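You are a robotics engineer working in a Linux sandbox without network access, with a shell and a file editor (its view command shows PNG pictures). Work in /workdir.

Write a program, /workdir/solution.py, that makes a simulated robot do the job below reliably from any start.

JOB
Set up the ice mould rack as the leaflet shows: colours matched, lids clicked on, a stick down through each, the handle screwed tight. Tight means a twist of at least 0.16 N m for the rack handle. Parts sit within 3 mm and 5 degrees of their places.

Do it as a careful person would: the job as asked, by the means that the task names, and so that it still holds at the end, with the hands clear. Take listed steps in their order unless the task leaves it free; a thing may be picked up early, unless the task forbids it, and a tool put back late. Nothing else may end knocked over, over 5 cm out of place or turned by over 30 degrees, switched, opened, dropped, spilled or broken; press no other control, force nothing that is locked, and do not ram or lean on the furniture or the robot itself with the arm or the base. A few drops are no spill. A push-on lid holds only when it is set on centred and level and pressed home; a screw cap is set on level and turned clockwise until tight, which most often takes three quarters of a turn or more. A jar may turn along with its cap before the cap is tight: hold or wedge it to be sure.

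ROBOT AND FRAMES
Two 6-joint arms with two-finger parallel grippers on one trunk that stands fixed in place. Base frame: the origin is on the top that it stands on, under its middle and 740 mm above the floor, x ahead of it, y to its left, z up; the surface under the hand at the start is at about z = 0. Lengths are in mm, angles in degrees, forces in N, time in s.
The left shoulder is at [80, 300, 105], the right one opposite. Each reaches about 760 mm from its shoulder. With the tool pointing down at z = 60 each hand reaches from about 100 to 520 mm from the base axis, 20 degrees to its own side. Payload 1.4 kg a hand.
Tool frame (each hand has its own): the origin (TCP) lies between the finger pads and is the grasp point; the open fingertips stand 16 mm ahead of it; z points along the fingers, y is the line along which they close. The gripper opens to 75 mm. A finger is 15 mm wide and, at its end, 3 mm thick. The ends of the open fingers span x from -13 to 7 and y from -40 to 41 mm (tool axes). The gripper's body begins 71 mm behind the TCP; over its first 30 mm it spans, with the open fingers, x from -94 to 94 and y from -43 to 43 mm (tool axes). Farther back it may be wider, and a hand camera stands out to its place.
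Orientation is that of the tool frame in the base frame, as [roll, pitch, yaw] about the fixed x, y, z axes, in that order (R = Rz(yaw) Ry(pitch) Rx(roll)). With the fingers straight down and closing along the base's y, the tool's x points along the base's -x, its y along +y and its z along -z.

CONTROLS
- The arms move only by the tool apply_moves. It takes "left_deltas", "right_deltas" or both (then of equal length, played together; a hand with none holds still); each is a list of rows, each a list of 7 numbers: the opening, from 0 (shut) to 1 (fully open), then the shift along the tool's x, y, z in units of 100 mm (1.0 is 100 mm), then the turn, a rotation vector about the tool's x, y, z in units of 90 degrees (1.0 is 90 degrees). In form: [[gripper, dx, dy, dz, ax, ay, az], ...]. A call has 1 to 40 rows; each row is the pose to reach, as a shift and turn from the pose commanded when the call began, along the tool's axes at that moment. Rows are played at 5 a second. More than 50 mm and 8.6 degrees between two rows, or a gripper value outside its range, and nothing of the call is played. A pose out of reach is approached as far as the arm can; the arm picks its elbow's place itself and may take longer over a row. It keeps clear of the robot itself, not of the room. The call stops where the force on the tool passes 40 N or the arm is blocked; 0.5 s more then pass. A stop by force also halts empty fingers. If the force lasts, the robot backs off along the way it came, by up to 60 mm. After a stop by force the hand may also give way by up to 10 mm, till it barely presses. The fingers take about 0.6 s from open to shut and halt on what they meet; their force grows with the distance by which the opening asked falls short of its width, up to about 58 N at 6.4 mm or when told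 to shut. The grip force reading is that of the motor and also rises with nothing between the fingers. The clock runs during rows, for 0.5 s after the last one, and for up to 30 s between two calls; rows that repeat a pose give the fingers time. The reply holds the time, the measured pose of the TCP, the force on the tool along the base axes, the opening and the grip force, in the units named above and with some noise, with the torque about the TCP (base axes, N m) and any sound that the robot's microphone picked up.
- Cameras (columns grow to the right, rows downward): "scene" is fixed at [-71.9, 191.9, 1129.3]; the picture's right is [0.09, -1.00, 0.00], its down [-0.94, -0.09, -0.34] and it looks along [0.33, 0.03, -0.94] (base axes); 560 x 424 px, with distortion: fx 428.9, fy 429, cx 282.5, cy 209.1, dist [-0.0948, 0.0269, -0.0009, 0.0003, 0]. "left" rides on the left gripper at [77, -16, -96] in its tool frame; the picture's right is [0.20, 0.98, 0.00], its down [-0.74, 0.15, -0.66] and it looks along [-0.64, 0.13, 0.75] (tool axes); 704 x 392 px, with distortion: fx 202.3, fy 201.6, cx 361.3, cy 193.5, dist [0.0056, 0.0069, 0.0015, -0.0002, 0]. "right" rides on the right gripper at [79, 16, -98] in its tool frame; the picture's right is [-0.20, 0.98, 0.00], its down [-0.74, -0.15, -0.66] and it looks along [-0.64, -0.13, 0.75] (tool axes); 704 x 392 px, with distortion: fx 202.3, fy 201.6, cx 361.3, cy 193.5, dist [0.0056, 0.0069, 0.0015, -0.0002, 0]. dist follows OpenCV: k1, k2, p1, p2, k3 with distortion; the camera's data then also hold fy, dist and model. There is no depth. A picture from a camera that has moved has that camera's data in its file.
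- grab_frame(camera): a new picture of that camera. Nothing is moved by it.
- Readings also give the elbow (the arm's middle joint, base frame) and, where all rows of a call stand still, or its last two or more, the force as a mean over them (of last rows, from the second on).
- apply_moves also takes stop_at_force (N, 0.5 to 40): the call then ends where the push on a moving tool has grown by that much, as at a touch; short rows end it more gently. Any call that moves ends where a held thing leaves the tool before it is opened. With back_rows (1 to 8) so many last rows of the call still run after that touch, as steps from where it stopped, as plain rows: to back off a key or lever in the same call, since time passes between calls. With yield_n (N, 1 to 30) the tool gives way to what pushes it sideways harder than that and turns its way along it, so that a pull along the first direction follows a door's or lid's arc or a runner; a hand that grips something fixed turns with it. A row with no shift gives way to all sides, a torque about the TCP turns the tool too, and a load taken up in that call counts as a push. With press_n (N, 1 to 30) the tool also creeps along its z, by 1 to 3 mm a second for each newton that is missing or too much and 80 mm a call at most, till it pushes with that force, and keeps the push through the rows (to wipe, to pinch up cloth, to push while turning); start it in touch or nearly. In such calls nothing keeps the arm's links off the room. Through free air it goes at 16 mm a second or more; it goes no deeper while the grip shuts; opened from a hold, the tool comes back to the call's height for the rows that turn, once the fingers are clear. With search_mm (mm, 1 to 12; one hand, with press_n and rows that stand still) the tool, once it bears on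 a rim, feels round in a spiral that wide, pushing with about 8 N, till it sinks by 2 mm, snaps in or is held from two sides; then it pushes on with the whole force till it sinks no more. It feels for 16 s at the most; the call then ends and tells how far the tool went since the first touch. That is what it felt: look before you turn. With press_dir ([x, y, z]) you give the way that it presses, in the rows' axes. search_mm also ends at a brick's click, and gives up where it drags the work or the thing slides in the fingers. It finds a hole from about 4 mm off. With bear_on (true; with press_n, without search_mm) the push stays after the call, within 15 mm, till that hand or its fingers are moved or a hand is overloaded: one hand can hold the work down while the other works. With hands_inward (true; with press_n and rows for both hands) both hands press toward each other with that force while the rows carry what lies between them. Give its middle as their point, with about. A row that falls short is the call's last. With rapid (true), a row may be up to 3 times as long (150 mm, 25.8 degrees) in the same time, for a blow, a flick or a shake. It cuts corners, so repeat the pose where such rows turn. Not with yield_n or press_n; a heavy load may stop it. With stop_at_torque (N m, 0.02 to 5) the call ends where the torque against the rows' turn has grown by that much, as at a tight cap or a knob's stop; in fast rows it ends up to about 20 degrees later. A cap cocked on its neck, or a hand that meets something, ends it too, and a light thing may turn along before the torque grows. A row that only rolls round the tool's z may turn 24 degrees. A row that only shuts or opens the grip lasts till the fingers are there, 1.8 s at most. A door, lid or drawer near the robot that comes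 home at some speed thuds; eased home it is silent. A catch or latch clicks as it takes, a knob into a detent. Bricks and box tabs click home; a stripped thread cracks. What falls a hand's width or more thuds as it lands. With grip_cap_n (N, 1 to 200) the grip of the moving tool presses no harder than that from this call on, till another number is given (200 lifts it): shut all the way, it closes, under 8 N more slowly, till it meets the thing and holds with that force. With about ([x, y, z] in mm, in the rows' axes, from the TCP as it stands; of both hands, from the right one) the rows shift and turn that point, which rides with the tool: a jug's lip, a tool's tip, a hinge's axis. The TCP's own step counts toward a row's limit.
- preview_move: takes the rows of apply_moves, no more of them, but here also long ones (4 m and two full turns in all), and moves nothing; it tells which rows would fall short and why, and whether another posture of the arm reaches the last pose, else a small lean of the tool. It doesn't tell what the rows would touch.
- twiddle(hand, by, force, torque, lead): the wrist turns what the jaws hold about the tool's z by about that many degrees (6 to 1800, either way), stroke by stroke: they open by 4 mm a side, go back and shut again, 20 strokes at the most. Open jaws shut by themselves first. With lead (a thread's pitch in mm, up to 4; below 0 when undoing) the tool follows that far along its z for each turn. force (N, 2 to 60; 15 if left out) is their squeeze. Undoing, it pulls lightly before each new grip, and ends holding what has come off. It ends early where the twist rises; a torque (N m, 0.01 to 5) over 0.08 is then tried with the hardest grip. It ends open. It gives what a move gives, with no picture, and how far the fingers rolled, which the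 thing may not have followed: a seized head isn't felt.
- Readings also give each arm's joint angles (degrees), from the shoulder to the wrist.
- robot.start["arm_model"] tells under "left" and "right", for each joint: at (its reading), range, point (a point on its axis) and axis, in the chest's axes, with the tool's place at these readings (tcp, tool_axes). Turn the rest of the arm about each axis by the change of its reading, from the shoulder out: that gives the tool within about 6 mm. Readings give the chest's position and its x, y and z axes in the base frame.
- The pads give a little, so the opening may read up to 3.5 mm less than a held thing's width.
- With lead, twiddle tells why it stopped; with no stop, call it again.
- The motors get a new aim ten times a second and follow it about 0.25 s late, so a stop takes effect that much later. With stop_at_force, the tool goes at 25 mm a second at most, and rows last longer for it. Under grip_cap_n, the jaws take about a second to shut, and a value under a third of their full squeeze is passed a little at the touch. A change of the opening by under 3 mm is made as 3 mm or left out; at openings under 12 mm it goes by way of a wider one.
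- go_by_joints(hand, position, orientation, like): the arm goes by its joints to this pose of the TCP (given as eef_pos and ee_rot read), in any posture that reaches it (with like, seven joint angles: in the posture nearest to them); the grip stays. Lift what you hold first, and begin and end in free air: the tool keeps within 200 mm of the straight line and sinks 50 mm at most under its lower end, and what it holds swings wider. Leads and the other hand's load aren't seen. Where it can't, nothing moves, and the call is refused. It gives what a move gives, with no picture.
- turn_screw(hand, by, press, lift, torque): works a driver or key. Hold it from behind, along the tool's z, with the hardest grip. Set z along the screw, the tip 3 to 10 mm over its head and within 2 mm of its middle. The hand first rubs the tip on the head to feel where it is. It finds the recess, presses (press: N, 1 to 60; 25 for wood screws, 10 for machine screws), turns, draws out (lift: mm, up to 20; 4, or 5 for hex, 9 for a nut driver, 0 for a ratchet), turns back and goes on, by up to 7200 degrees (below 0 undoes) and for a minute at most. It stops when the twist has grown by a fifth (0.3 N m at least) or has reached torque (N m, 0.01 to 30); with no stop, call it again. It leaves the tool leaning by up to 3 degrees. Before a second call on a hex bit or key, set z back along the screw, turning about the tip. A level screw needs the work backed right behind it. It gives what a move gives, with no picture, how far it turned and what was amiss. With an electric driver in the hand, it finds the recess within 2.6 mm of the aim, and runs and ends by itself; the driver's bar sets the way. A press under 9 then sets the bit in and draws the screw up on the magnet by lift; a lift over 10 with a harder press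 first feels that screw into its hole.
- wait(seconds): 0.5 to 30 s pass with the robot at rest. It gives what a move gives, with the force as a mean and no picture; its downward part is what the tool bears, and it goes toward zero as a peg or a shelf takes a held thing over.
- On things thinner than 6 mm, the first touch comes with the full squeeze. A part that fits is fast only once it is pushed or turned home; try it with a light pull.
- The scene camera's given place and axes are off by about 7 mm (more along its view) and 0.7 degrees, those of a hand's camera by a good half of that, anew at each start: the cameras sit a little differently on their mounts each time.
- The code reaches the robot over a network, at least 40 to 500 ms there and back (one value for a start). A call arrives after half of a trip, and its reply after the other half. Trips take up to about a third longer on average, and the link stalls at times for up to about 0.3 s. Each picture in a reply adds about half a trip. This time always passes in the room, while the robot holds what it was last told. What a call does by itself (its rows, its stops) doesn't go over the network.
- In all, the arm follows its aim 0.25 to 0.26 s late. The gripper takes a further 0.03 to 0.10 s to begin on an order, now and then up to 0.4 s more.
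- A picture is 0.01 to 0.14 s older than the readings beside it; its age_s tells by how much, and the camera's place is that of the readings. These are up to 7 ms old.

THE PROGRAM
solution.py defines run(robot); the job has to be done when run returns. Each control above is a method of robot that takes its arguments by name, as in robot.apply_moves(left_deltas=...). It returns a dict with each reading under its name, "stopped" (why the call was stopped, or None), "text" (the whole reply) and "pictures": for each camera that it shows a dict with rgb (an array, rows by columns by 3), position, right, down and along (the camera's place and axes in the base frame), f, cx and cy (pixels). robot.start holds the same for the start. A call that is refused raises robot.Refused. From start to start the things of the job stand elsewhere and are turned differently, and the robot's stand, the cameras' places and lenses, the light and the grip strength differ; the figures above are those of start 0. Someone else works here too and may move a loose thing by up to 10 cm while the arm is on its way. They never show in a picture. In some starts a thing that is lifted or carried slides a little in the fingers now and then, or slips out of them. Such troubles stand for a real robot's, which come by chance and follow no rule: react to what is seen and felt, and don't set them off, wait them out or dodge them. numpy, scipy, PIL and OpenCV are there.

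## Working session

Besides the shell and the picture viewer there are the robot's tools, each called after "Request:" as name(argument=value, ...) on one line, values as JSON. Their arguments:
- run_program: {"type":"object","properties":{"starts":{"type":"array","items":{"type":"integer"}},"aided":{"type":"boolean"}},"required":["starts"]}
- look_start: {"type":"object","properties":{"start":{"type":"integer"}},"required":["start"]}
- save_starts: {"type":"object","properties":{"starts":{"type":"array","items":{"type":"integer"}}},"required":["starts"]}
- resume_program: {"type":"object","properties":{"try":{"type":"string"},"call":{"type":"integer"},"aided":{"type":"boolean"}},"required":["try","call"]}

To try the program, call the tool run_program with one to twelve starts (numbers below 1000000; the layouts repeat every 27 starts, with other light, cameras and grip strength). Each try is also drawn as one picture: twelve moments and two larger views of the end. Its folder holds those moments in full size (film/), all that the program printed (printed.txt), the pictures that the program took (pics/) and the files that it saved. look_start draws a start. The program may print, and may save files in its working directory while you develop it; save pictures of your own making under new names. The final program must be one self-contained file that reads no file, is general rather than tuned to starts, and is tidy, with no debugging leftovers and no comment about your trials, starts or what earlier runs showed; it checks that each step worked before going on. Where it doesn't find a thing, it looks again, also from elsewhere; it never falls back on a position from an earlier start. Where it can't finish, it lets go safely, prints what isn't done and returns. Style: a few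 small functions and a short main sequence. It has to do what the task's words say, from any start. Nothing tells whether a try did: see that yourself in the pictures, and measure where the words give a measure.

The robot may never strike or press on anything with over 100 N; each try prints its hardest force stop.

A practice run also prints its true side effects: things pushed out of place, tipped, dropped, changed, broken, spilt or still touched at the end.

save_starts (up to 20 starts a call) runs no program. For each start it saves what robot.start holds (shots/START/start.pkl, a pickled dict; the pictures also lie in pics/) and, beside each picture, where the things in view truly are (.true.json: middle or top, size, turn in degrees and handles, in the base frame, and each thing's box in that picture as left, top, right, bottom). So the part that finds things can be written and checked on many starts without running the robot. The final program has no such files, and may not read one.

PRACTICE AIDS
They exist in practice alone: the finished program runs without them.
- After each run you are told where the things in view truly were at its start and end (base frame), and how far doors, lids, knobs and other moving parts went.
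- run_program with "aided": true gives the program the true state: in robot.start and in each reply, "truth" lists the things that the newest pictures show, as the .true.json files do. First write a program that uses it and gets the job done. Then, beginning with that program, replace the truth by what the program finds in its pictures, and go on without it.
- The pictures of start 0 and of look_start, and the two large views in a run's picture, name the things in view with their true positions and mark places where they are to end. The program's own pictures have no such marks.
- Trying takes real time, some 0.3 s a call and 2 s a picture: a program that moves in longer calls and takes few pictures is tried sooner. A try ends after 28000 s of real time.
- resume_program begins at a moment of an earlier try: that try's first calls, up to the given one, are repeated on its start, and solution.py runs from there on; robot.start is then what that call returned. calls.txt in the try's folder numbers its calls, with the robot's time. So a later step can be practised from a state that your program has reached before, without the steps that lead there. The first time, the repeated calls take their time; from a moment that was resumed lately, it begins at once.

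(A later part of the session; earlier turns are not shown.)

View /workdir/dev/a.png

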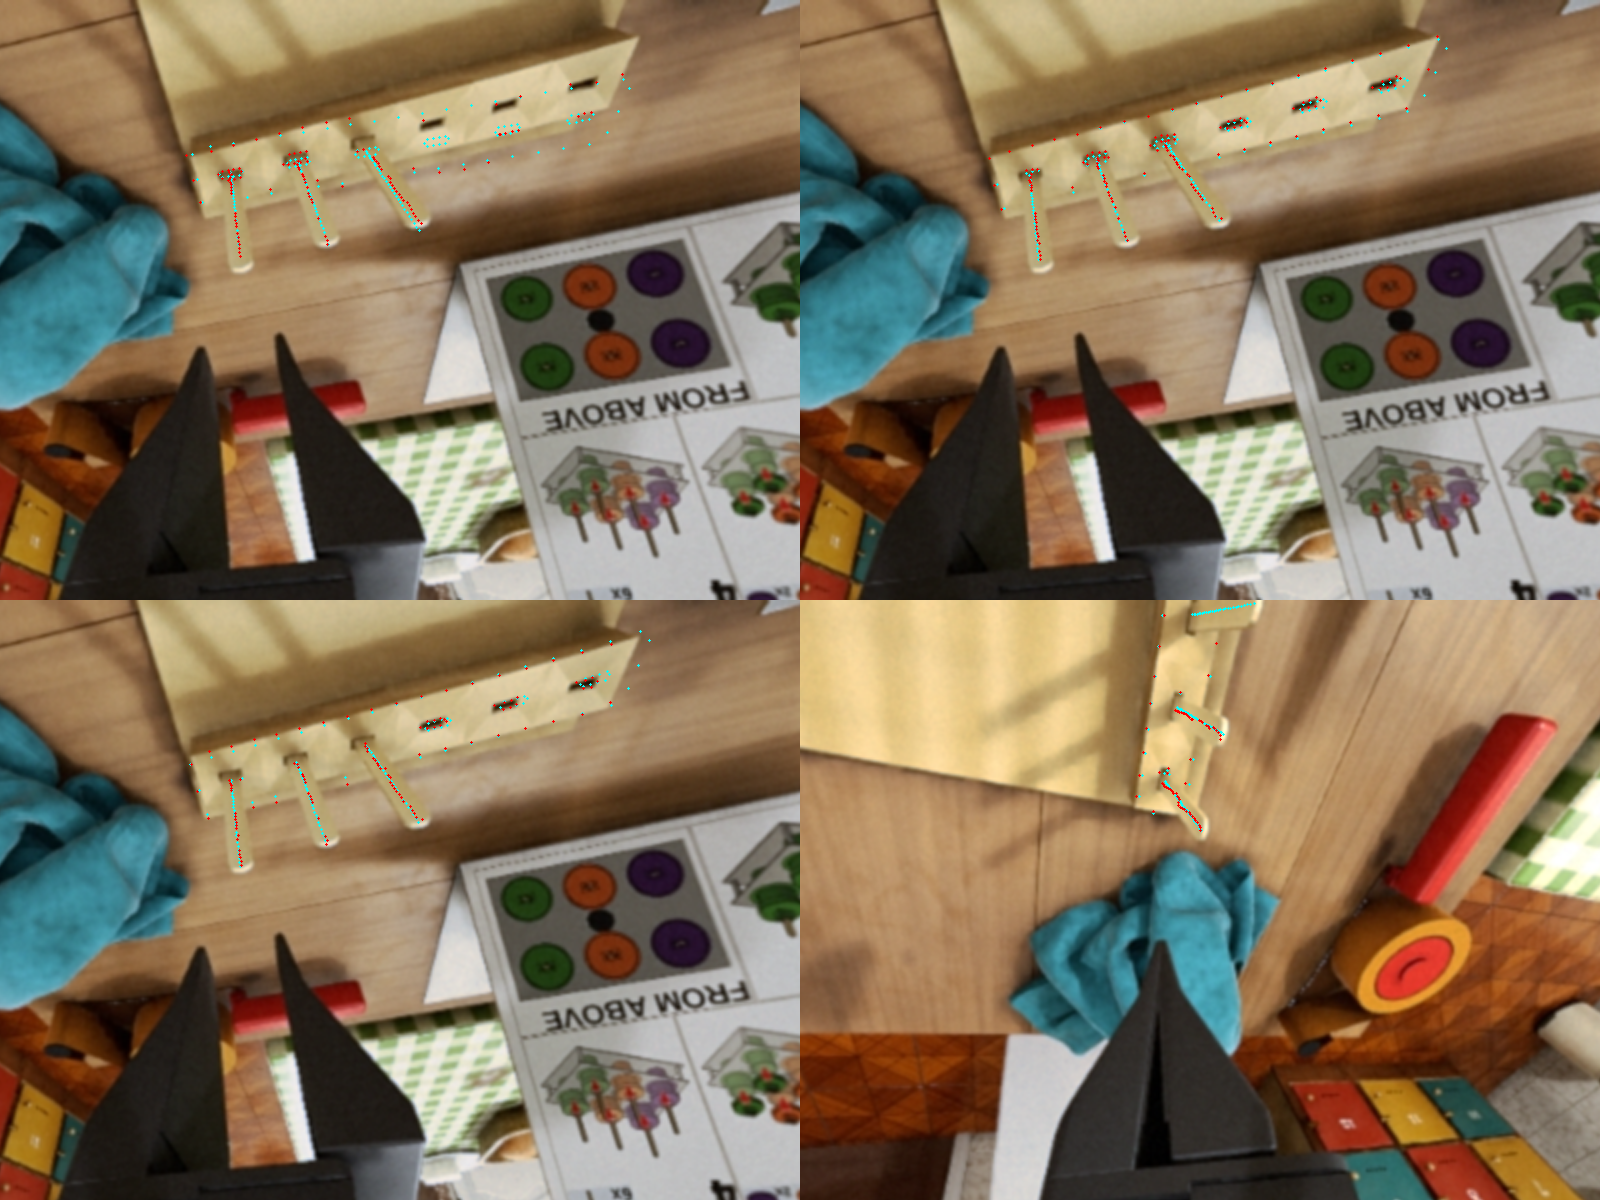

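```bash
cd /workdir/dev; wc -l src/*.py; cat src/n_job.py
```

```text
   196 src/a_geo.py
   200 src/b_view.py
    81 src/c_room.py
   242 src/d_arm.py
    63 src/e_plan.py
   422 src/f_things.py
   129 src/g_find.py
    66 src/h_table.py
   146 src/k_scene.py
    90 src/l_survey.py
   112 src/m_ways.py
   614 src/n_job.py
  2361 total


# ---------------------------------------------------------------- taking a part

def look_again(scene):
    """Looks over all the table for the parts that are missing."""
    scene.sweeps += 1
    views = [view for arm in scene.workers for view in sweep(scene, arm, DICE.uniform(-15, 15))]
    scene.update_holder(views)
    scene.update_parts(views, (PURPLE, ORANGE, GREEN, STEEL))
    log('swept', ' | '.join(f'{p} {p.middle.round().astype(int)} t{p.tilt:.0f} {p.score:.2f}' for p in scene.loose(scene.due())))


def relocate(scene, part, views):
    """Finds the things anew that lie round the place where a loose part was."""
    if isinstance(part, Stick):
        return look_again(scene)
    scene.update_parts(views, [part.colour], part.middle)
    log('relocated', ' | '.join(f'{p} {p.middle.round().astype(int)} t{p.tilt:.0f} {p.score:.2f}' for p in scene.loose() if p.colour == part.colour))


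def watch(scene, arm, view):
    """Makes sure that the loose parts near by are still where they were."""
    for part in scene.loose((Mould, Lid, Handle)):
        if part.score > SURE and np.linalg.norm((part.middle - view.tool[:3, 3])[:2]) < 220 and part is not arm.held and not part.checked:
            part.others = Obstacles(scene.solids(part))
            colouring = part.colouring(view)
            if colouring is not None and colouring < 0.1 and all(np.linalg.norm(part.middle - spot) > 20 for spot in scene.doubted):
                scene.doubted.append(part.middle)
                log('gone', part, part.middle, colouring)
                relocate(scene, part, [view] + scene.look_round(arm, part.middle))
                raise Trouble(f"the {part} seemed to be gone")


def sight(scene, part, view, *options):
    """Fits a loose part to a picture, a stick by way of its holder, and tells how well it matches."""
    if part not in scene.contents(scene.holder):
        return scene.examine(part, [view], *options)
    score = scene.examine(scene.holder, [view])
    scene.examine(part, [view], None, (3, 2))
    return score


def check(scene, arm, part, R=None):
    """Looks at a loose part from near by, and all round it if it is not as expected."""
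    azimuth = heading(part.middle - arm.base)
    if isinstance(part, Stick) and R is not None:
        R = leaning(azimuth, 10, wrap(heading(part.place[:3, 1]) - azimuth, 180))
    R = leaning(azimuth, 10) if R is None else R
    view, before = scene.look_at(arm, apply(part.place, part.focus * Z), R, part=part), part.place
    part.score = sight(scene, part, view)
    log('check', part, part.middle, part.tilt, part.score)
    enough = 0.65 - 0.07 * min(part.looks, 3)
    if part.score <= min(enough, 0.5):
        part.place, views = before, [view] + scene.look_round(arm, part.middle)
        part.score = 0 if isinstance(part, Stick) else scene.examine(part, views)
        log('check again', part, part.middle, part.tilt, part.score)
        if part.score <= enough:
            part.looks += 1
            return relocate(scene, part, views)
        view = max(views, key=part.agreement)
    part.checked = True
    part.orient(view)
    scene.table.forget(Obstacles(part.solids()))
    watch(scene, arm, view)


def pick(scene, arm, part, grasp, tool):
    """Takes a part and lifts it."""
    grip, part.checked = inv(tool) @ part.place, False
    scene.go(arm, up(part.rises[0]) @ tool)
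    view, before = arm.look(), part.place
    score = sight(scene, part, view, np.minimum(part.freedom(), [4, 4, 1.5, 1.5, 1.5, 4]), (5, 3, 2), None, -9)
    log('hover', part, gap(before, part.place), score)
    if score < 0.25:
        part.place = before
        if part.colouring(view) is not None:
            raise Trouble(f"the {part} is not where it was")
    if isinstance(part, Stick):  # seen edge-on, its distance shows badly
        farther = gap(before, part.place)[0]
        part.place = part.place @ shift((np.clip(0.4 * farther, -1.5, 1.5) - farther) * X)
    tool, out = part.place @ inv(grip), pull(scene, part)
    arm.straight(up(8) @ tool)
    arm.settle(up(8) @ tool)
    arm.straight(up(-2 * isinstance(part, Lid)) @ tool, free=False)
    arm.shut(grasp.squeeze)
    log('shut', arm.width, grasp.width, gap(arm.tool, tool), arm.force)
    if isinstance(part, Lid) and abs(arm.width + grasp.width - 30.5) < 3.5:
        grip = grip @ pose(spin(Z, 90))
    elif abs(arm.width - grasp.width + 1) > 3.5 or arm.width < 0.6:
        arm.open(grasp.opening)
        arm.straight(up(part.rises[0]) @ arm.tool)
        if isinstance(part, Stick):
            look_again(scene)
        raise Trouble(f"the {part} was not caught")
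    arm.held, arm.slipped, arm.grip = part, False, nudged(np.eye(4), gap(arm.tool, tool) * (1, 0, not isinstance(part, Lid), 0, 1, 0)) @ grip
    if out.any():
        arm.straight(shift(out + 3 * Z) @ tool, free=False)
    arm.straight(shift(out + part.rises[0] * Z) @ tool)


def follow_slide(scene, arm, view):
    """Where the held stick seems to have slid in the fingers, looks at it against two more backgrounds, and takes the middle one of the three."""
    stick = arm.held
    if slide := stick.slide(view):
        slides = [slide]
        for side in (-25, 25):
            scene.go(arm, shift(15 * Z + side * view.tool[:3, 1]) @ view.tool)
            slides.append(stick.slide(arm.look()))
        log('slides', slides)
        arm.grip = arm.grip @ up(-np.median(slides))
        stick.place = view.tool @ arm.grip
        scene.go(arm, view.tool)


def feel_grip(scene, arm, view, share=1.0):
    """Corrects where the held part sits in the fingers, trying wide turns and slides where a small correction does not fit."""
    part = arm.held
    old = arm.grip  # dbg
    if isinstance(part, Stick) and not part.misses:
        follow_slide(scene, arm, view)
    score = scene.examine(part, [view], np.multiply(part.slip, share), (8, 5, 3, 2), view.tool)
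    if score < 0.45:
        fitted = part.place
        part.search(view, view.tool @ pose(spin(Y, np.arange(-40, 41, 2)), np.outer(range(-12, 7, 3), arm.grip[:3, 2])[:, None]).reshape(-1, 4, 4) @ arm.grip)
        wide = scene.examine(part, [view], part.slip, (5, 3, 2), view.tool)
        log('wide', score, wide, gap(np.eye(4), inv(view.tool) @ part.place @ inv(old)))
        if wide < score + 0.2:
            part.place = fitted
    arm.grip = inv(view.tool) @ part.place
    log('in hand', gap(np.eye(4), arm.grip @ inv(old)), score)


def let_go(arm, place):
    part, arm.held = arm.held, None
    part.place, part.oriented, part.misses = place, False, 0
    arm.push((0, 0, 0), 0)
    arm.open(min(arm.width + 17, 75))
    with suppress(Trouble):
        arm.straight(up(part.rises[0]) @ arm.tool)


def touch_down(scene, arm, tool):
    """Brings the held part down on the table, after a look at the spot."""
    part = arm.held
    watch(scene, arm, scene.look_at(arm, (tool @ arm.grip)[:3, 3], tool[:3, :3], 150))
    scene.go(arm, up(part.rises[0]) @ tool)
    arm.straight(up(-2) @ tool, free=False, mm=7)
    log('touch down', part, (tool @ arm.grip)[:3, 3], gap(arm.tool, tool), arm.force)


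def plan_swing(scene, arm):
    """Tool poses that swing round the knob of the held handle while its foot stands on the table, or None."""
    knob, lean, share = apply(arm.grip, KNOB * Z), lean_of(arm.grip), np.linspace(0, 1, 9)
    grips = pinch(KNOB, 0, lean + (-22 - lean) * share) @ shift(-knob)
    spots = np.reshape([spot for spot in free_spots(scene, arm.held, 25) if not spot[2] and spot[0] > 20], (-1, 1, 1, 1, 3))
    tilts = np.outer((-4, 0, 4), 1 - share) - 4 * share
    tools = (pose(spin(Z, ANY_WAY)[:, None, None] @ spin(Y, tilts), spots) @ grips).reshape(-1, len(share), 4, 4)
    q = arm.joints_for(np.concatenate([tools, up(25) @ tools[:, ::8]], 1))
    tools, q = (column[slack(q).min(1) > 4] for column in (tools, q))
    room = arm.room(q[:, :9:4], scene.obstacles(arm), arm.width).min(1) if len(tools) else np.zeros(1)
    if room.max() < 4:
        return None
    q, ahead = q[:, 0], tools[:, 0, 2, 2]
    cost = 4 * ramp(room, 16, 4) + 99 * (room < 4) + abs(q[:, 4:]).sum(1) / 60 + ramp(abs(q[:, 2] - 105), 35, 70) + abs(q[:, 0] - arm.q[0]) / 300 - 6 * ahead
    cost += 2 * ramp(arm.own_room(q, arm.width, arm.carried), 50, 10) + np.minimum(shunning(tools[:, 0], arm.held.failures), 9)
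    log('swing', lean, (tools[cost.argmin(), 0] @ arm.grip)[:3, 3], tilt_of(tools[cost.argmin(), 0] @ pose(DOWN)), q[cost.argmin()], room[cost.argmin()])
    return tools[cost.argmin()]


def swing(scene, arm, tools):
    """Stands the handle on the table, swings the loosened fingers round its knob till they hold it from above, and looks how they do."""
    part, knob = arm.held, apply(arm.grip, KNOB * Z)
    part.failures.append(tools[0])
    touch_down(scene, arm, tools[0])
    arm.push(knob, 5)
    arm.shut(13)
    tools = shift((arm.tool @ arm.grip - tools[0] @ arm.grip)[:3, 3]) @ tools
    log('stands', apply(arm.tool, arm.grip[:3, 3]), arm.force)
    sunk = 0
    with suppress(NoWay):
        for tool in tools:
            arm.send(along([arm.aim, arm.loaded(arm.joints_for(up(-sunk) @ tool), knob, 7)], 12, 3))
            sunk = (apply(tool, knob) - apply(arm.tool, knob))[2]
            log('   swung', apply(arm.tool, knob) - apply(tool, knob), arm.force, arm.width)
            if sunk > 10:
                break
    arm.shut(part.squeeze)
    standing = arm.tool
    arm.straight(up(25) @ standing)
    view = arm.look()
    x, lean = grid(range(-9, 10, 3), range(-90, 10)).reshape(-1, 2).T
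    places = standing @ shift(np.outer(x, X) + knob) @ inv(pinch(KNOB, 0, lean))
    sink = places[:, 2, 3] - 7 * np.hypot(places[:, 0, 2], places[:, 1, 2])
    part.search(view, view.tool @ inv(standing) @ (shift(np.outer(-sink, Z)) @ places)[abs(sink) < 16])
    log('found', lean_of(inv(view.tool) @ part.place), apply(inv(view.tool) @ part.place, 105 * Z))
    scene.examine(part, [view], part.slip, (5, 3, 2, 2), view.tool)
    arm.grip = inv(view.tool) @ part.place
    log('fitted', lean_of(arm.grip), apply(arm.grip, 105 * Z), arm.grip[:3, 3])


def upright(scene, arm):
    """Gets the knob of the held handle into the fingers from above. One that keeps missing the stud is stood on the table and looked at again."""
    part = arm.held
    for again in (part.misses == 6, False):
        if -76 < lean_of(arm.grip) < 30 and (again or not part.goes_home(arm.grip, arm.width)) and (tools := plan_swing(scene, arm)) is not None:
            swing(scene, arm, tools)


# ---------------------------------------------------------------- putting a part in the rack

FACE = 18  # the steps of a stroke from one of the knob's ten faces to the next
BESIDE = 38.0  # how far along the rack from the stud its top is bare, with the most room between the lids
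OVERSHOT = 2.1  # how much farther from the camera the socket is made out than it is
TRIES = np.array([(0, 0), (0, 0), (3, 0), (-3, 0), (0, 2.3), (0, -2.3), (0, 0), (6, 0), (-6, 0)])  # where to aim after so many misses, along the tool's x and y


def track_rack(scene, arm, view):
    """Corrects where the rack is, and looks round for it if it is not there."""
    old = scene.rack.place  # dbg
    score = scene.examine(scene.rack, [view])
    log('rack', gap(old, scene.rack.place), score)
    if score < 0.3:
        tops = [80 * (hole in scene.seated(Lid)) or 74 * (hole in scene.seated(Mould)) for hole in range(6)]
        views = scene.look_round(arm, scene.rack.middle)
        scene.move(scene.rack, max((search_rack(view, tops) for view in views), key=lambda found: found[0])[1])
        scene.examine(scene.rack, views)
        raise Trouble("the rack has been moved")


def hover(scene, arm, tool):
    """Brings the held part over the place of its release; a stick or the handle so that the camera has its foot against something plain."""
    over = up(arm.held.rises[1]) @ tool
    if isinstance(arm.held, Handle):
        return scene.go(arm, shift(BESIDE * arm.side * scene.rack.place[:3, 1]) @ over)
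    if isinstance(arm.held, Stick):
        foot, eye = apply(over, [arm.grip[:3, 3], arm.mount()[:3, 3]])
        back = (foot - eye) * (1, 1, 0) * (foot[2] - Lid.seat - Lid.rim[1]) / (foot - eye)[2]
        for side in np.array([-17, 17]) * arm.side * (-1) ** arm.held.misses:
            with suppress(NoWay):
                return scene.go(arm, shift(back + side * unit(over[:3, 1] * (1, 1, 0))) @ over)
    scene.go(arm, over)


def aim_at(scene, arm, hole, tool):
    """Brings the held part over a hole, looks at both, and gives the tool's pose for the part's release there."""
    part, grip = arm.held, arm.grip
    turned = scene.rack.place[:3, :3].T @ (tool @ grip)[:3, :3]
    hover(scene, arm, tool)
    view = arm.look()
    old = scene.rack.place  # dbg
    score = scene.examine(scene.rack, [view], [3, 3, 0.01, 0.01, 0.01, 0.7], (4, 3, 2))
    log('rack near', gap(old, scene.rack.place), score)
    if score < 0.3:
        raise Trouble("the rack is not where it was")
    feel_grip(scene, arm, view, 0.4 if isinstance(part, Handle) else 1)
    if np.linalg.norm(gap(grip, arm.grip)[3:]) > 8:
        raise Trouble(f"the {part} has turned in the fingers")
    spot = scene.rack.seat_for(hole, part.release)[:3, 3]
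    if isinstance(part, Stick):
        lid = scene.seated(Lid)[hole]
        if scene.examine(lid, [view], [1.5, 1.5, 0.3, 1, 1, 0.01], (4, 3, 2)) > 0.4:
            log('slot', apply(lid.place, lid.height * Z) - spot, lid.tilt)
            spot[:2] = apply(lid.place, lid.height * Z)[:2]
    log('truly', part.middle, truths(part.middle))
    return pose(scene.rack.place[:3, :3] @ turned, spot + TRIES[part.misses % len(TRIES)] @ unit(tool[:3, :2].T * (1, 1, 0))) @ inv(arm.grip)


def foot_height(arm):
    return (arm.tool @ arm.grip)[2, 3]


def feed(arm, tool, touch, end):
    """Lines the held part's foot up over the height at which it may touch, and lowers it step by step. Tells whether it has got to the end."""
    foot, spot = arm.grip[:3, 3], (tool @ arm.grip)[:3, 3]
    aim, last = up(-spot[2]) @ tool, np.inf
    arm.straight(up(touch + 13) @ aim)
    arm.settle(up(touch + 13) @ aim, foot)
    for height in np.arange(touch + 7, end - 9, -5):
        arm.straight(up(height) @ aim, free=False)
        log('   fed', height, apply(arm.tool, foot) - spot * (1, 1, 0), arm.force)
        if foot_height(arm) < end or foot_height(arm) > max(last - 2.6, height + 4):
            break
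        last = foot_height(arm)
        if last > touch + 1:
            aim = shift(0.7 * (spot - apply(arm.tool, foot)) * (1, 1, 0)) @ aim
    return foot_height(arm) < end


def put_mould(scene, arm, tool):
    if not feed(arm, tool, Rack.centre, Rack.centre - 8):
        return False
    arm.straight(tool, free=False, mm=7)
    return foot_height(arm) < Mould.release + 6


def hook(scene, arm, tool):
    """Tilts the held lid, hooks its skirt over the mould's rim, and levels it."""
    foot = apply(tool, arm.grip[:3, 3])
    stages = ((14, 6, 20), (14, 6, 8), (14, -3.5, 7), (0, -2.5, 4), (0, 0, -2))
    ways = np.array([[shift(foot + aside * way + rise * Z) @ pose(spin(np.cross(Z, way), tilt)) @ shift(-foot) @ tool for tilt, aside, rise in stages]
                     for way in circle(1, n=8)])
    q = arm.joints_for(ways[:, :3])
    under = [mould for mould in scene.seated(Mould).values() if np.linalg.norm((mould.middle - foot)[:2]) < 10]
    spare = np.minimum(slack(q), arm.room(q, scene.obstacles(arm, *under), arm.width) + 3).min(1)
    if spare.max() < 0.5:
        return feed(arm, tool, Lid.seat + 4, Lid.seat)
    first, *rest = ways[(np.minimum(spare, 5) + DICE.uniform(0, 1, len(ways)) - 9 * (spare < 0.5)).argmax()]
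    arm.straight(first)
    arm.settle(first, arm.grip[:3, 3])
    for T in rest:
        arm.straight(T, free=False, mm=4)
    log('hooked', apply(arm.tool, arm.grip[:3, 3]) - foot, arm.force, spare.round())


def put_lid(scene, arm, tool):
    """Sets a lid on its mould and, unless it sits cocked there, presses it till it clicks."""
    foot, arm.heard = arm.grip[:3, 3], ""
    hook(scene, arm, tool)
    off = apply(arm.tool, foot) - apply(tool, foot)
    for newtons in range(8, 39, 6) if off[2] + 0.5 * np.hypot(*off[:2]) < 5.5 else ():
        if "snap" in arm.heard or arm.force[2] > 33 or foot_height(arm) < Lid.seat - 20:
            break
        arm.push(foot, newtons)
    log('pressed', apply(arm.tool, foot) - apply(tool, foot), arm.force)
    if "snap" not in arm.heard:
        return False
    with suppress(Trouble):  # the fingertips come off the lid, so that they do not turn it as they open
        arm.push(foot, 0)
        arm.straight(pose(tool[:3, :3], arm.tool[:3, 3] + 3 * Z), free=False)
    log('eased', gap(tool, arm.tool), arm.force)
    return True


def put_stick(scene, arm, tool):
    """Feeds a stick into its slot, and lets it slide down till the fingers shut on nothing above it."""
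    if not feed(arm, tool, Lid.seat + Lid.height, Stick.release + 5):
        if (longer := foot_height(arm) - Lid.seat - Lid.height) > 1:
            arm.grip = arm.grip @ up(-min(longer + 1, 12))
        return False
    opening = arm.width + 15
    for _ in range(5):
        arm.open(opening)
        arm.straight(up(max(Stick.seat + Stick.height + 20 - arm.tool[2, 3], 0)) @ arm.tool)
        arm.shut(arm.squeeze)
        log('slid', arm.width)
        if arm.width < 0.6:
            break
        arm.straight(up(-12) @ arm.tool, free=False)
    return True


def stroke(arm, tool, knob):
    """The joint angles, two degrees apart, of the longest clockwise stroke about the knob that passes this tool pose; and where it does."""
    axis = shift(*apply(tool, knob)[:2], 0)
    q = arm.joints_for(axis @ pose(spin(Z, np.arange(180, -181, -2))) @ inv(axis) @ tool)
    free = np.r_[(slack(q[:-1]) > 2) & (abs(np.diff(q, axis=0)).max(1) < 12) & (arm.own_room(q[:-1], 46) > 6), False]
    first = last = 90
    while free[last + 1] and last < 144:
        last += 1
    while first and free[first - 1] and last - first < 90:
        first -= 1
    log('strokes', first, last)
    return q[first:last + 1], 90 - first


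def tighten(arm, tool):
    """Screws the handle down stroke by stroke, bearing on it so that the rack stays put. Tells whether it has got tight."""
    knob = apply(arm.grip, KNOB * Z)
    q, at = stroke(arm, tool, knob)
    turned = careful = snug = 0
    for _ in range(40):
        twist = 0
        with suppress(Trouble):
            while at < len(q) - 1 and twist < TIGHT and snug < 30:
                step = min(1 if turned < careful else 6, len(q) - 1 - at)
                at, turned = at + step, turned + 2 * step
                arm.send(along([arm.aim, arm.loaded(q[at] + np.clip(8 * (q[at] - arm.q), -arm.PLAY, arm.PLAY), knob, 9)], 25, 7))
                twist = arm.reply[arm.hand + "_ft_torque"][2]
                careful, snug = turned + 30 if twist > 0.16 else careful, snug + 2 * step if twist > 0.24 else 0
                if twist > 0.16 or at == len(q) - 1:  # dbg
                    log('turn', turned, twist, rotvec(arm.tool[:3, :3] @ arm.tool_at(arm.aim)[:3, :3].T)[2], apply(arm.tool, knob) - apply(tool, knob), arm.force, arm.width)
        tight, snug = twist >= TIGHT or snug >= 30, 0
        if (tight and turned > 360) or turned > 2500:
            return tight
        arm.push(knob, 0)
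        arm.open(46)
        back = at % FACE if at >= FACE else 0
        arm.follow(q[back:at + 1:3][::-1], free=False)
        arm.shut(Handle.squeeze)
        at, arm.slipped = back, False
        if arm.width < 20:
            raise Trouble("the handle has not stayed on the stud")
    return False


def put_handle(scene, arm, tool):
    """Sets the handle's socket on the stud, and screws it tight."""
    tool = shift(OVERSHOT * unit((tool @ (arm.grip - arm.mount()))[:3, 3] * (1, 1, 0))) @ tool
    feed(arm, tool, Rack.stud_top - 1, Handle.seat - 1)
    log('on stud', foot_height(arm), truths(scene.rack.middle))
    if abs(foot_height(arm) - Handle.release) > 3.5:
        return False
    arm.held.tight = tighten(arm, up(foot_height(arm) - Handle.release) @ tool)
    return True


def shown_seated(scene, part, views):
    """Whether the pictures show a part at its place in the rack."""
    seat, score = part.place, scene.examine(part, views, [1.5, 1.5, 2, 1, 1, 0.01])
    log('PLACED', part, part.hole, gap(seat, part.place), score, truths(part.middle))
    part.place = seat
    return score > 0.5


def confirm(scene, arm, part):
    """Makes sure by sight that a part is where it has been put in the rack."""
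    if not shown_seated(scene, part, [scene.look_at(arm, apply(part.place, part.height * Z), arm.tool[:3, :3])]):
        if not shown_seated(scene, part, views := scene.look_round(arm, part.middle)):
            look_for(scene, part, views)
            raise Trouble(f"the {part} is not in its place")


def look_for(scene, part, views):
    """Finds a part that has got away: a mould or a stick may have fallen into its place."""
    part.hole, lost = None, part.place
    for hole in scene.free_holes(part) if isinstance(part, (Mould, Stick)) and type(part) is scene.due() else ():
        part.hole, part.place = hole, scene.rack.seat_for(hole, part.seat)
        if np.linalg.norm((part.place - lost)[:2, 3]) < 30 and shown_seated(scene, part, views):
            return
    scene.things.remove(part)
    scene.update_parts(views, [part.colour], lost[:3, 3])


@contextmanager
def bound_for(part, tool):
    """Notes a tool pose that turns out to be out of the arm's way, so that another one is chosen."""
    try:
        yield
    except NoWay:
        part.failures.append(tool)
        raise


def deliver(scene, arm, wanted):
    """Puts the held part in the rack, or on the table for another grip."""
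    part = arm.held
    if type(part) is scene.due() is Handle and arm.width > 20 and np.isfinite(home_costs(scene, part, [6])[0, scene.workers.index(arm), 0]):
        upright(scene, arm)
    hole, tool = destination(scene, arm, wanted)
    if hole is not None:
        with bound_for(part, tool):
            view = scene.look_at(arm, (scene.rack.middle + scene.rack.seat_for(hole, 48)[:3, 3]) / 2, tool[:3, :3], 140)
        track_rack(scene, arm, view)
    else:
        view = arm.look()
    feel_grip(scene, arm, view)
    hole, tool = destination(scene, arm, hole)
    log('deliver', part, hole, arm.joints_for(tool))
    with bound_for(part, tool):
        if hole is None:
            touch_down(scene, arm, tool)
            return let_go(arm, tool @ arm.grip)
        tool = aim_at(scene, arm, hole, tool)
        if not {Mould: put_mould, Lid: put_lid, Stick: put_stick, Handle: put_handle}[type(part)](scene, arm, tool):
            part.misses += 1
            arm.straight(up(part.release + part.rises[1] - foot_height(arm)) @ arm.tool)
            raise Trouble(f"the {part} did not go in")
    part.hole = hole
    let_go(arm, up(part.seat - part.release) @ tool @ arm.grip)
    if not isinstance(part, Handle):
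        confirm(scene, arm, part)


def set_aside(scene, arm):
    """Lets go of the held part on a free spot of the table: at rest if the grip allows that, else as low as it does."""
    tools = []
    with suppress(Trouble):
        tools.append(destination(scene, arm, None, home=False)[1])
    for spot in free_spots(scene, arm.held, 42):
        tool = pose(leaning(heading(spot - arm.base), 0), spot)
        balls = moved_balls(tool, np.r_[arm.carried, FINGER])
        tools.append(up(spot[2] - (balls[:, 2] - balls[:, 3]).min() + 3) @ tool)
    for tool in tools:
        with suppress(NoWay):
            touch_down(scene, arm, tool)
            return let_go(arm, tool @ arm.grip)


# ---------------------------------------------------------------- the job

FAULTS = (Trouble, ValueError, LookupError)  # the last two come from pictures that show too little to reckon with


def draw_aside(scene, part):
    """Draws the rack by its stud a little away from a part that lies half under it."""
    rack = scene.rack
    side = apply(inv(rack.place), part.middle)[:2] / rack.bulk[0][:2]
    away = -rack.place[:3, abs(side).argmax()] * np.sign(side[abs(side).argmax()])
    others = np.vstack([moved_balls(other.place, other.balls) for other in scene.loose() if other is not part] + [(0, 0, 0, 52)])
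    rooms = Obstacles(rack.solids()).apart(moved_balls(pose(p=np.outer(range(42 - scene.drawn), -away)), others))
    drag = away * np.cumprod(rooms[1:] >= min(rooms[0], 3)).sum()
    ways = [(*accesses(arm, [rack.by_stud], rack.place, [0 * Z, 30 * Z, drag, drag + 30 * Z], scene.obstacles(arm, rack)), arm) for arm in scene.workers]
    cost, (tool,), arm = min(ways, key=lambda way: way[0])
    log('draw', part, drag, cost, arm.hand)
    scene.drawn += max(int(np.linalg.norm(drag)), 15)
    if np.isfinite(cost) and drag.any():
        arm.opening, before = rack.by_stud.opening, rack.place
        track_rack(scene, arm, scene.look_at(arm, rack.middle, tool[:3, :3]))
        tool = rack.place @ inv(before) @ tool
        scene.go(arm, up(30) @ tool)
        arm.straight(tool, free=False)
        arm.shut(rack.by_stud.squeeze)
        start = arm.tool
        arm.haul(shift(drag) @ start)
        log('drawn', arm.width, gap(arm.tool, shift(drag) @ tool), arm.force)
        scene.move(rack, shift((arm.tool - start)[:3, 3] * (1, 1, 0)) @ rack.place)
        arm.push((0, 0, 0), 0)
        arm.open(rack.by_stud.opening)
        arm.straight(up(30) @ arm.tool)
        track_rack(scene, arm, scene.look_at(arm, rack.middle, tool[:3, :3]))
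        check(scene, arm, part)


def advance(scene):
    """Takes one step toward having the parts that are due in the rack, after freeing those that lie in it."""
    scene.daring, racked = 0, Obstacles(scene.rack.solids())
    for part in scene.loose(Plastic):
        if part.score > SURE and scene.drawn < 30 and part.middle[2] < 35 and racked.distance(part.middle, 30) < 22:
            if not np.isfinite(grasp_costs(scene, part, [part.place])).any():
                return draw_aside(scene, part)
    wanted = [part for part in scene.loose((Lid, Handle)) if ill_placed(scene, part)][:1] or [part for part in scene.loose(scene.due()) if scene.free_holes(part)]
    sure = [part for part in wanted if part.score > SURE or part.checked]
    unchecked = sorted((part for part in wanted if not part.checked and part.looks < 3), key=lambda part: part.looks - part.score)
    way = choose(scene, sure) if sure else None
    if way is None and unchecked:
        part = unchecked[0]
        part.looks += 1
        return check(scene, sorted(scene.workers, key=lambda arm: np.linalg.norm(part.middle - arm.base))[-(part.looks == 2)], part)
    if way is None and sure:
        scene.daring = 4
        way = choose(scene, sure)
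    if way is None:
        log('no way', *[f'{p} {p.middle}' for p in sure])
        return look_again(scene)
    part, arm, grasp, hole = way
    log('choose', part, part.middle, part.tilt, arm.hand, part.grasps.index(grasp), hole)
    tool = reach(scene, arm, part, part.place, part.rises[0], [grasp])[1][0]
    part.failures.append(tool)
    arm.opening = grasp.opening
    if part.checked:
        pick(scene, arm, part, grasp, tool)
        deliver(scene, arm, hole)
    else:
        check(scene, arm, part, tool[:3, :3])
        part.failures.pop()


def recover(scene):
    """Makes sure of what the hands hold after something has gone wrong, and looks for what they have lost."""
    for arm in scene.workers:
        if arm.held and not arm.slipped:
            arm.shut(arm.squeeze)
        if arm.held and (arm.slipped or arm.width < 0.6):
            part, spot = arm.held, arm.tool[:3, 3]
            log('LOST', part, spot, arm.width)
            let_go(arm, arm.tool @ arm.grip)
            look_for(scene, part, scene.look_round(arm, spot))


def assemble(scene):
    """Puts all the parts in the rack, in the leaflet's order."""
    done = vain = 0
    while scene.due() and vain < 24 and scene.sweeps < 4:
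        checkpoint(scene)
        try:
            holding = [arm for arm in scene.workers if arm.held]
            deliver(scene, holding[0], None) if holding else advance(scene)
        except FAULTS:
            log('TROUBLE', trouble_text())
            vain += 1
            with suppress(*FAULTS):
                recover(scene)
        vain += 1
        if done < (count := len(scene.things) - len(scene.loose(Thing))):
            done, vain, scene.sweeps = count, 0, 0


def retire(scene):
    """Leaves what a hand still holds on the table, takes the hands clear, and tells what is not done."""
    for arm in scene.workers:
        with suppress(*FAULTS):
            if arm.held:
                set_aside(scene, arm)
        with suppress(*FAULTS):
            scene.park(arm)
    missing = [f"{count - len(scene.seated(kind))} x {kind.__name__.lower()}" for kind, count in JOB.items() if len(scene.seated(kind)) < count]
    missing += ["tightening the handle" for handle in scene.seated(Handle).values() if not handle.tight]
    print("Not done: " + ", ".join(missing) if missing else "The rack is set up.")


def run(robot):
    robot = Spy(robot)  # dbg
    scene = Scene(robot)
    try:
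        survey(scene)
        brief(scene)  # dbg
        assemble(scene)
    except FAULTS as fault:
        log('FAULT', trouble_text())
        print(f"Stopped: {fault}.")
    checkpoint(scene)
    retire(scene)
    log('ALL DONE' if scene.due() is None else 'GAVE UP')
```

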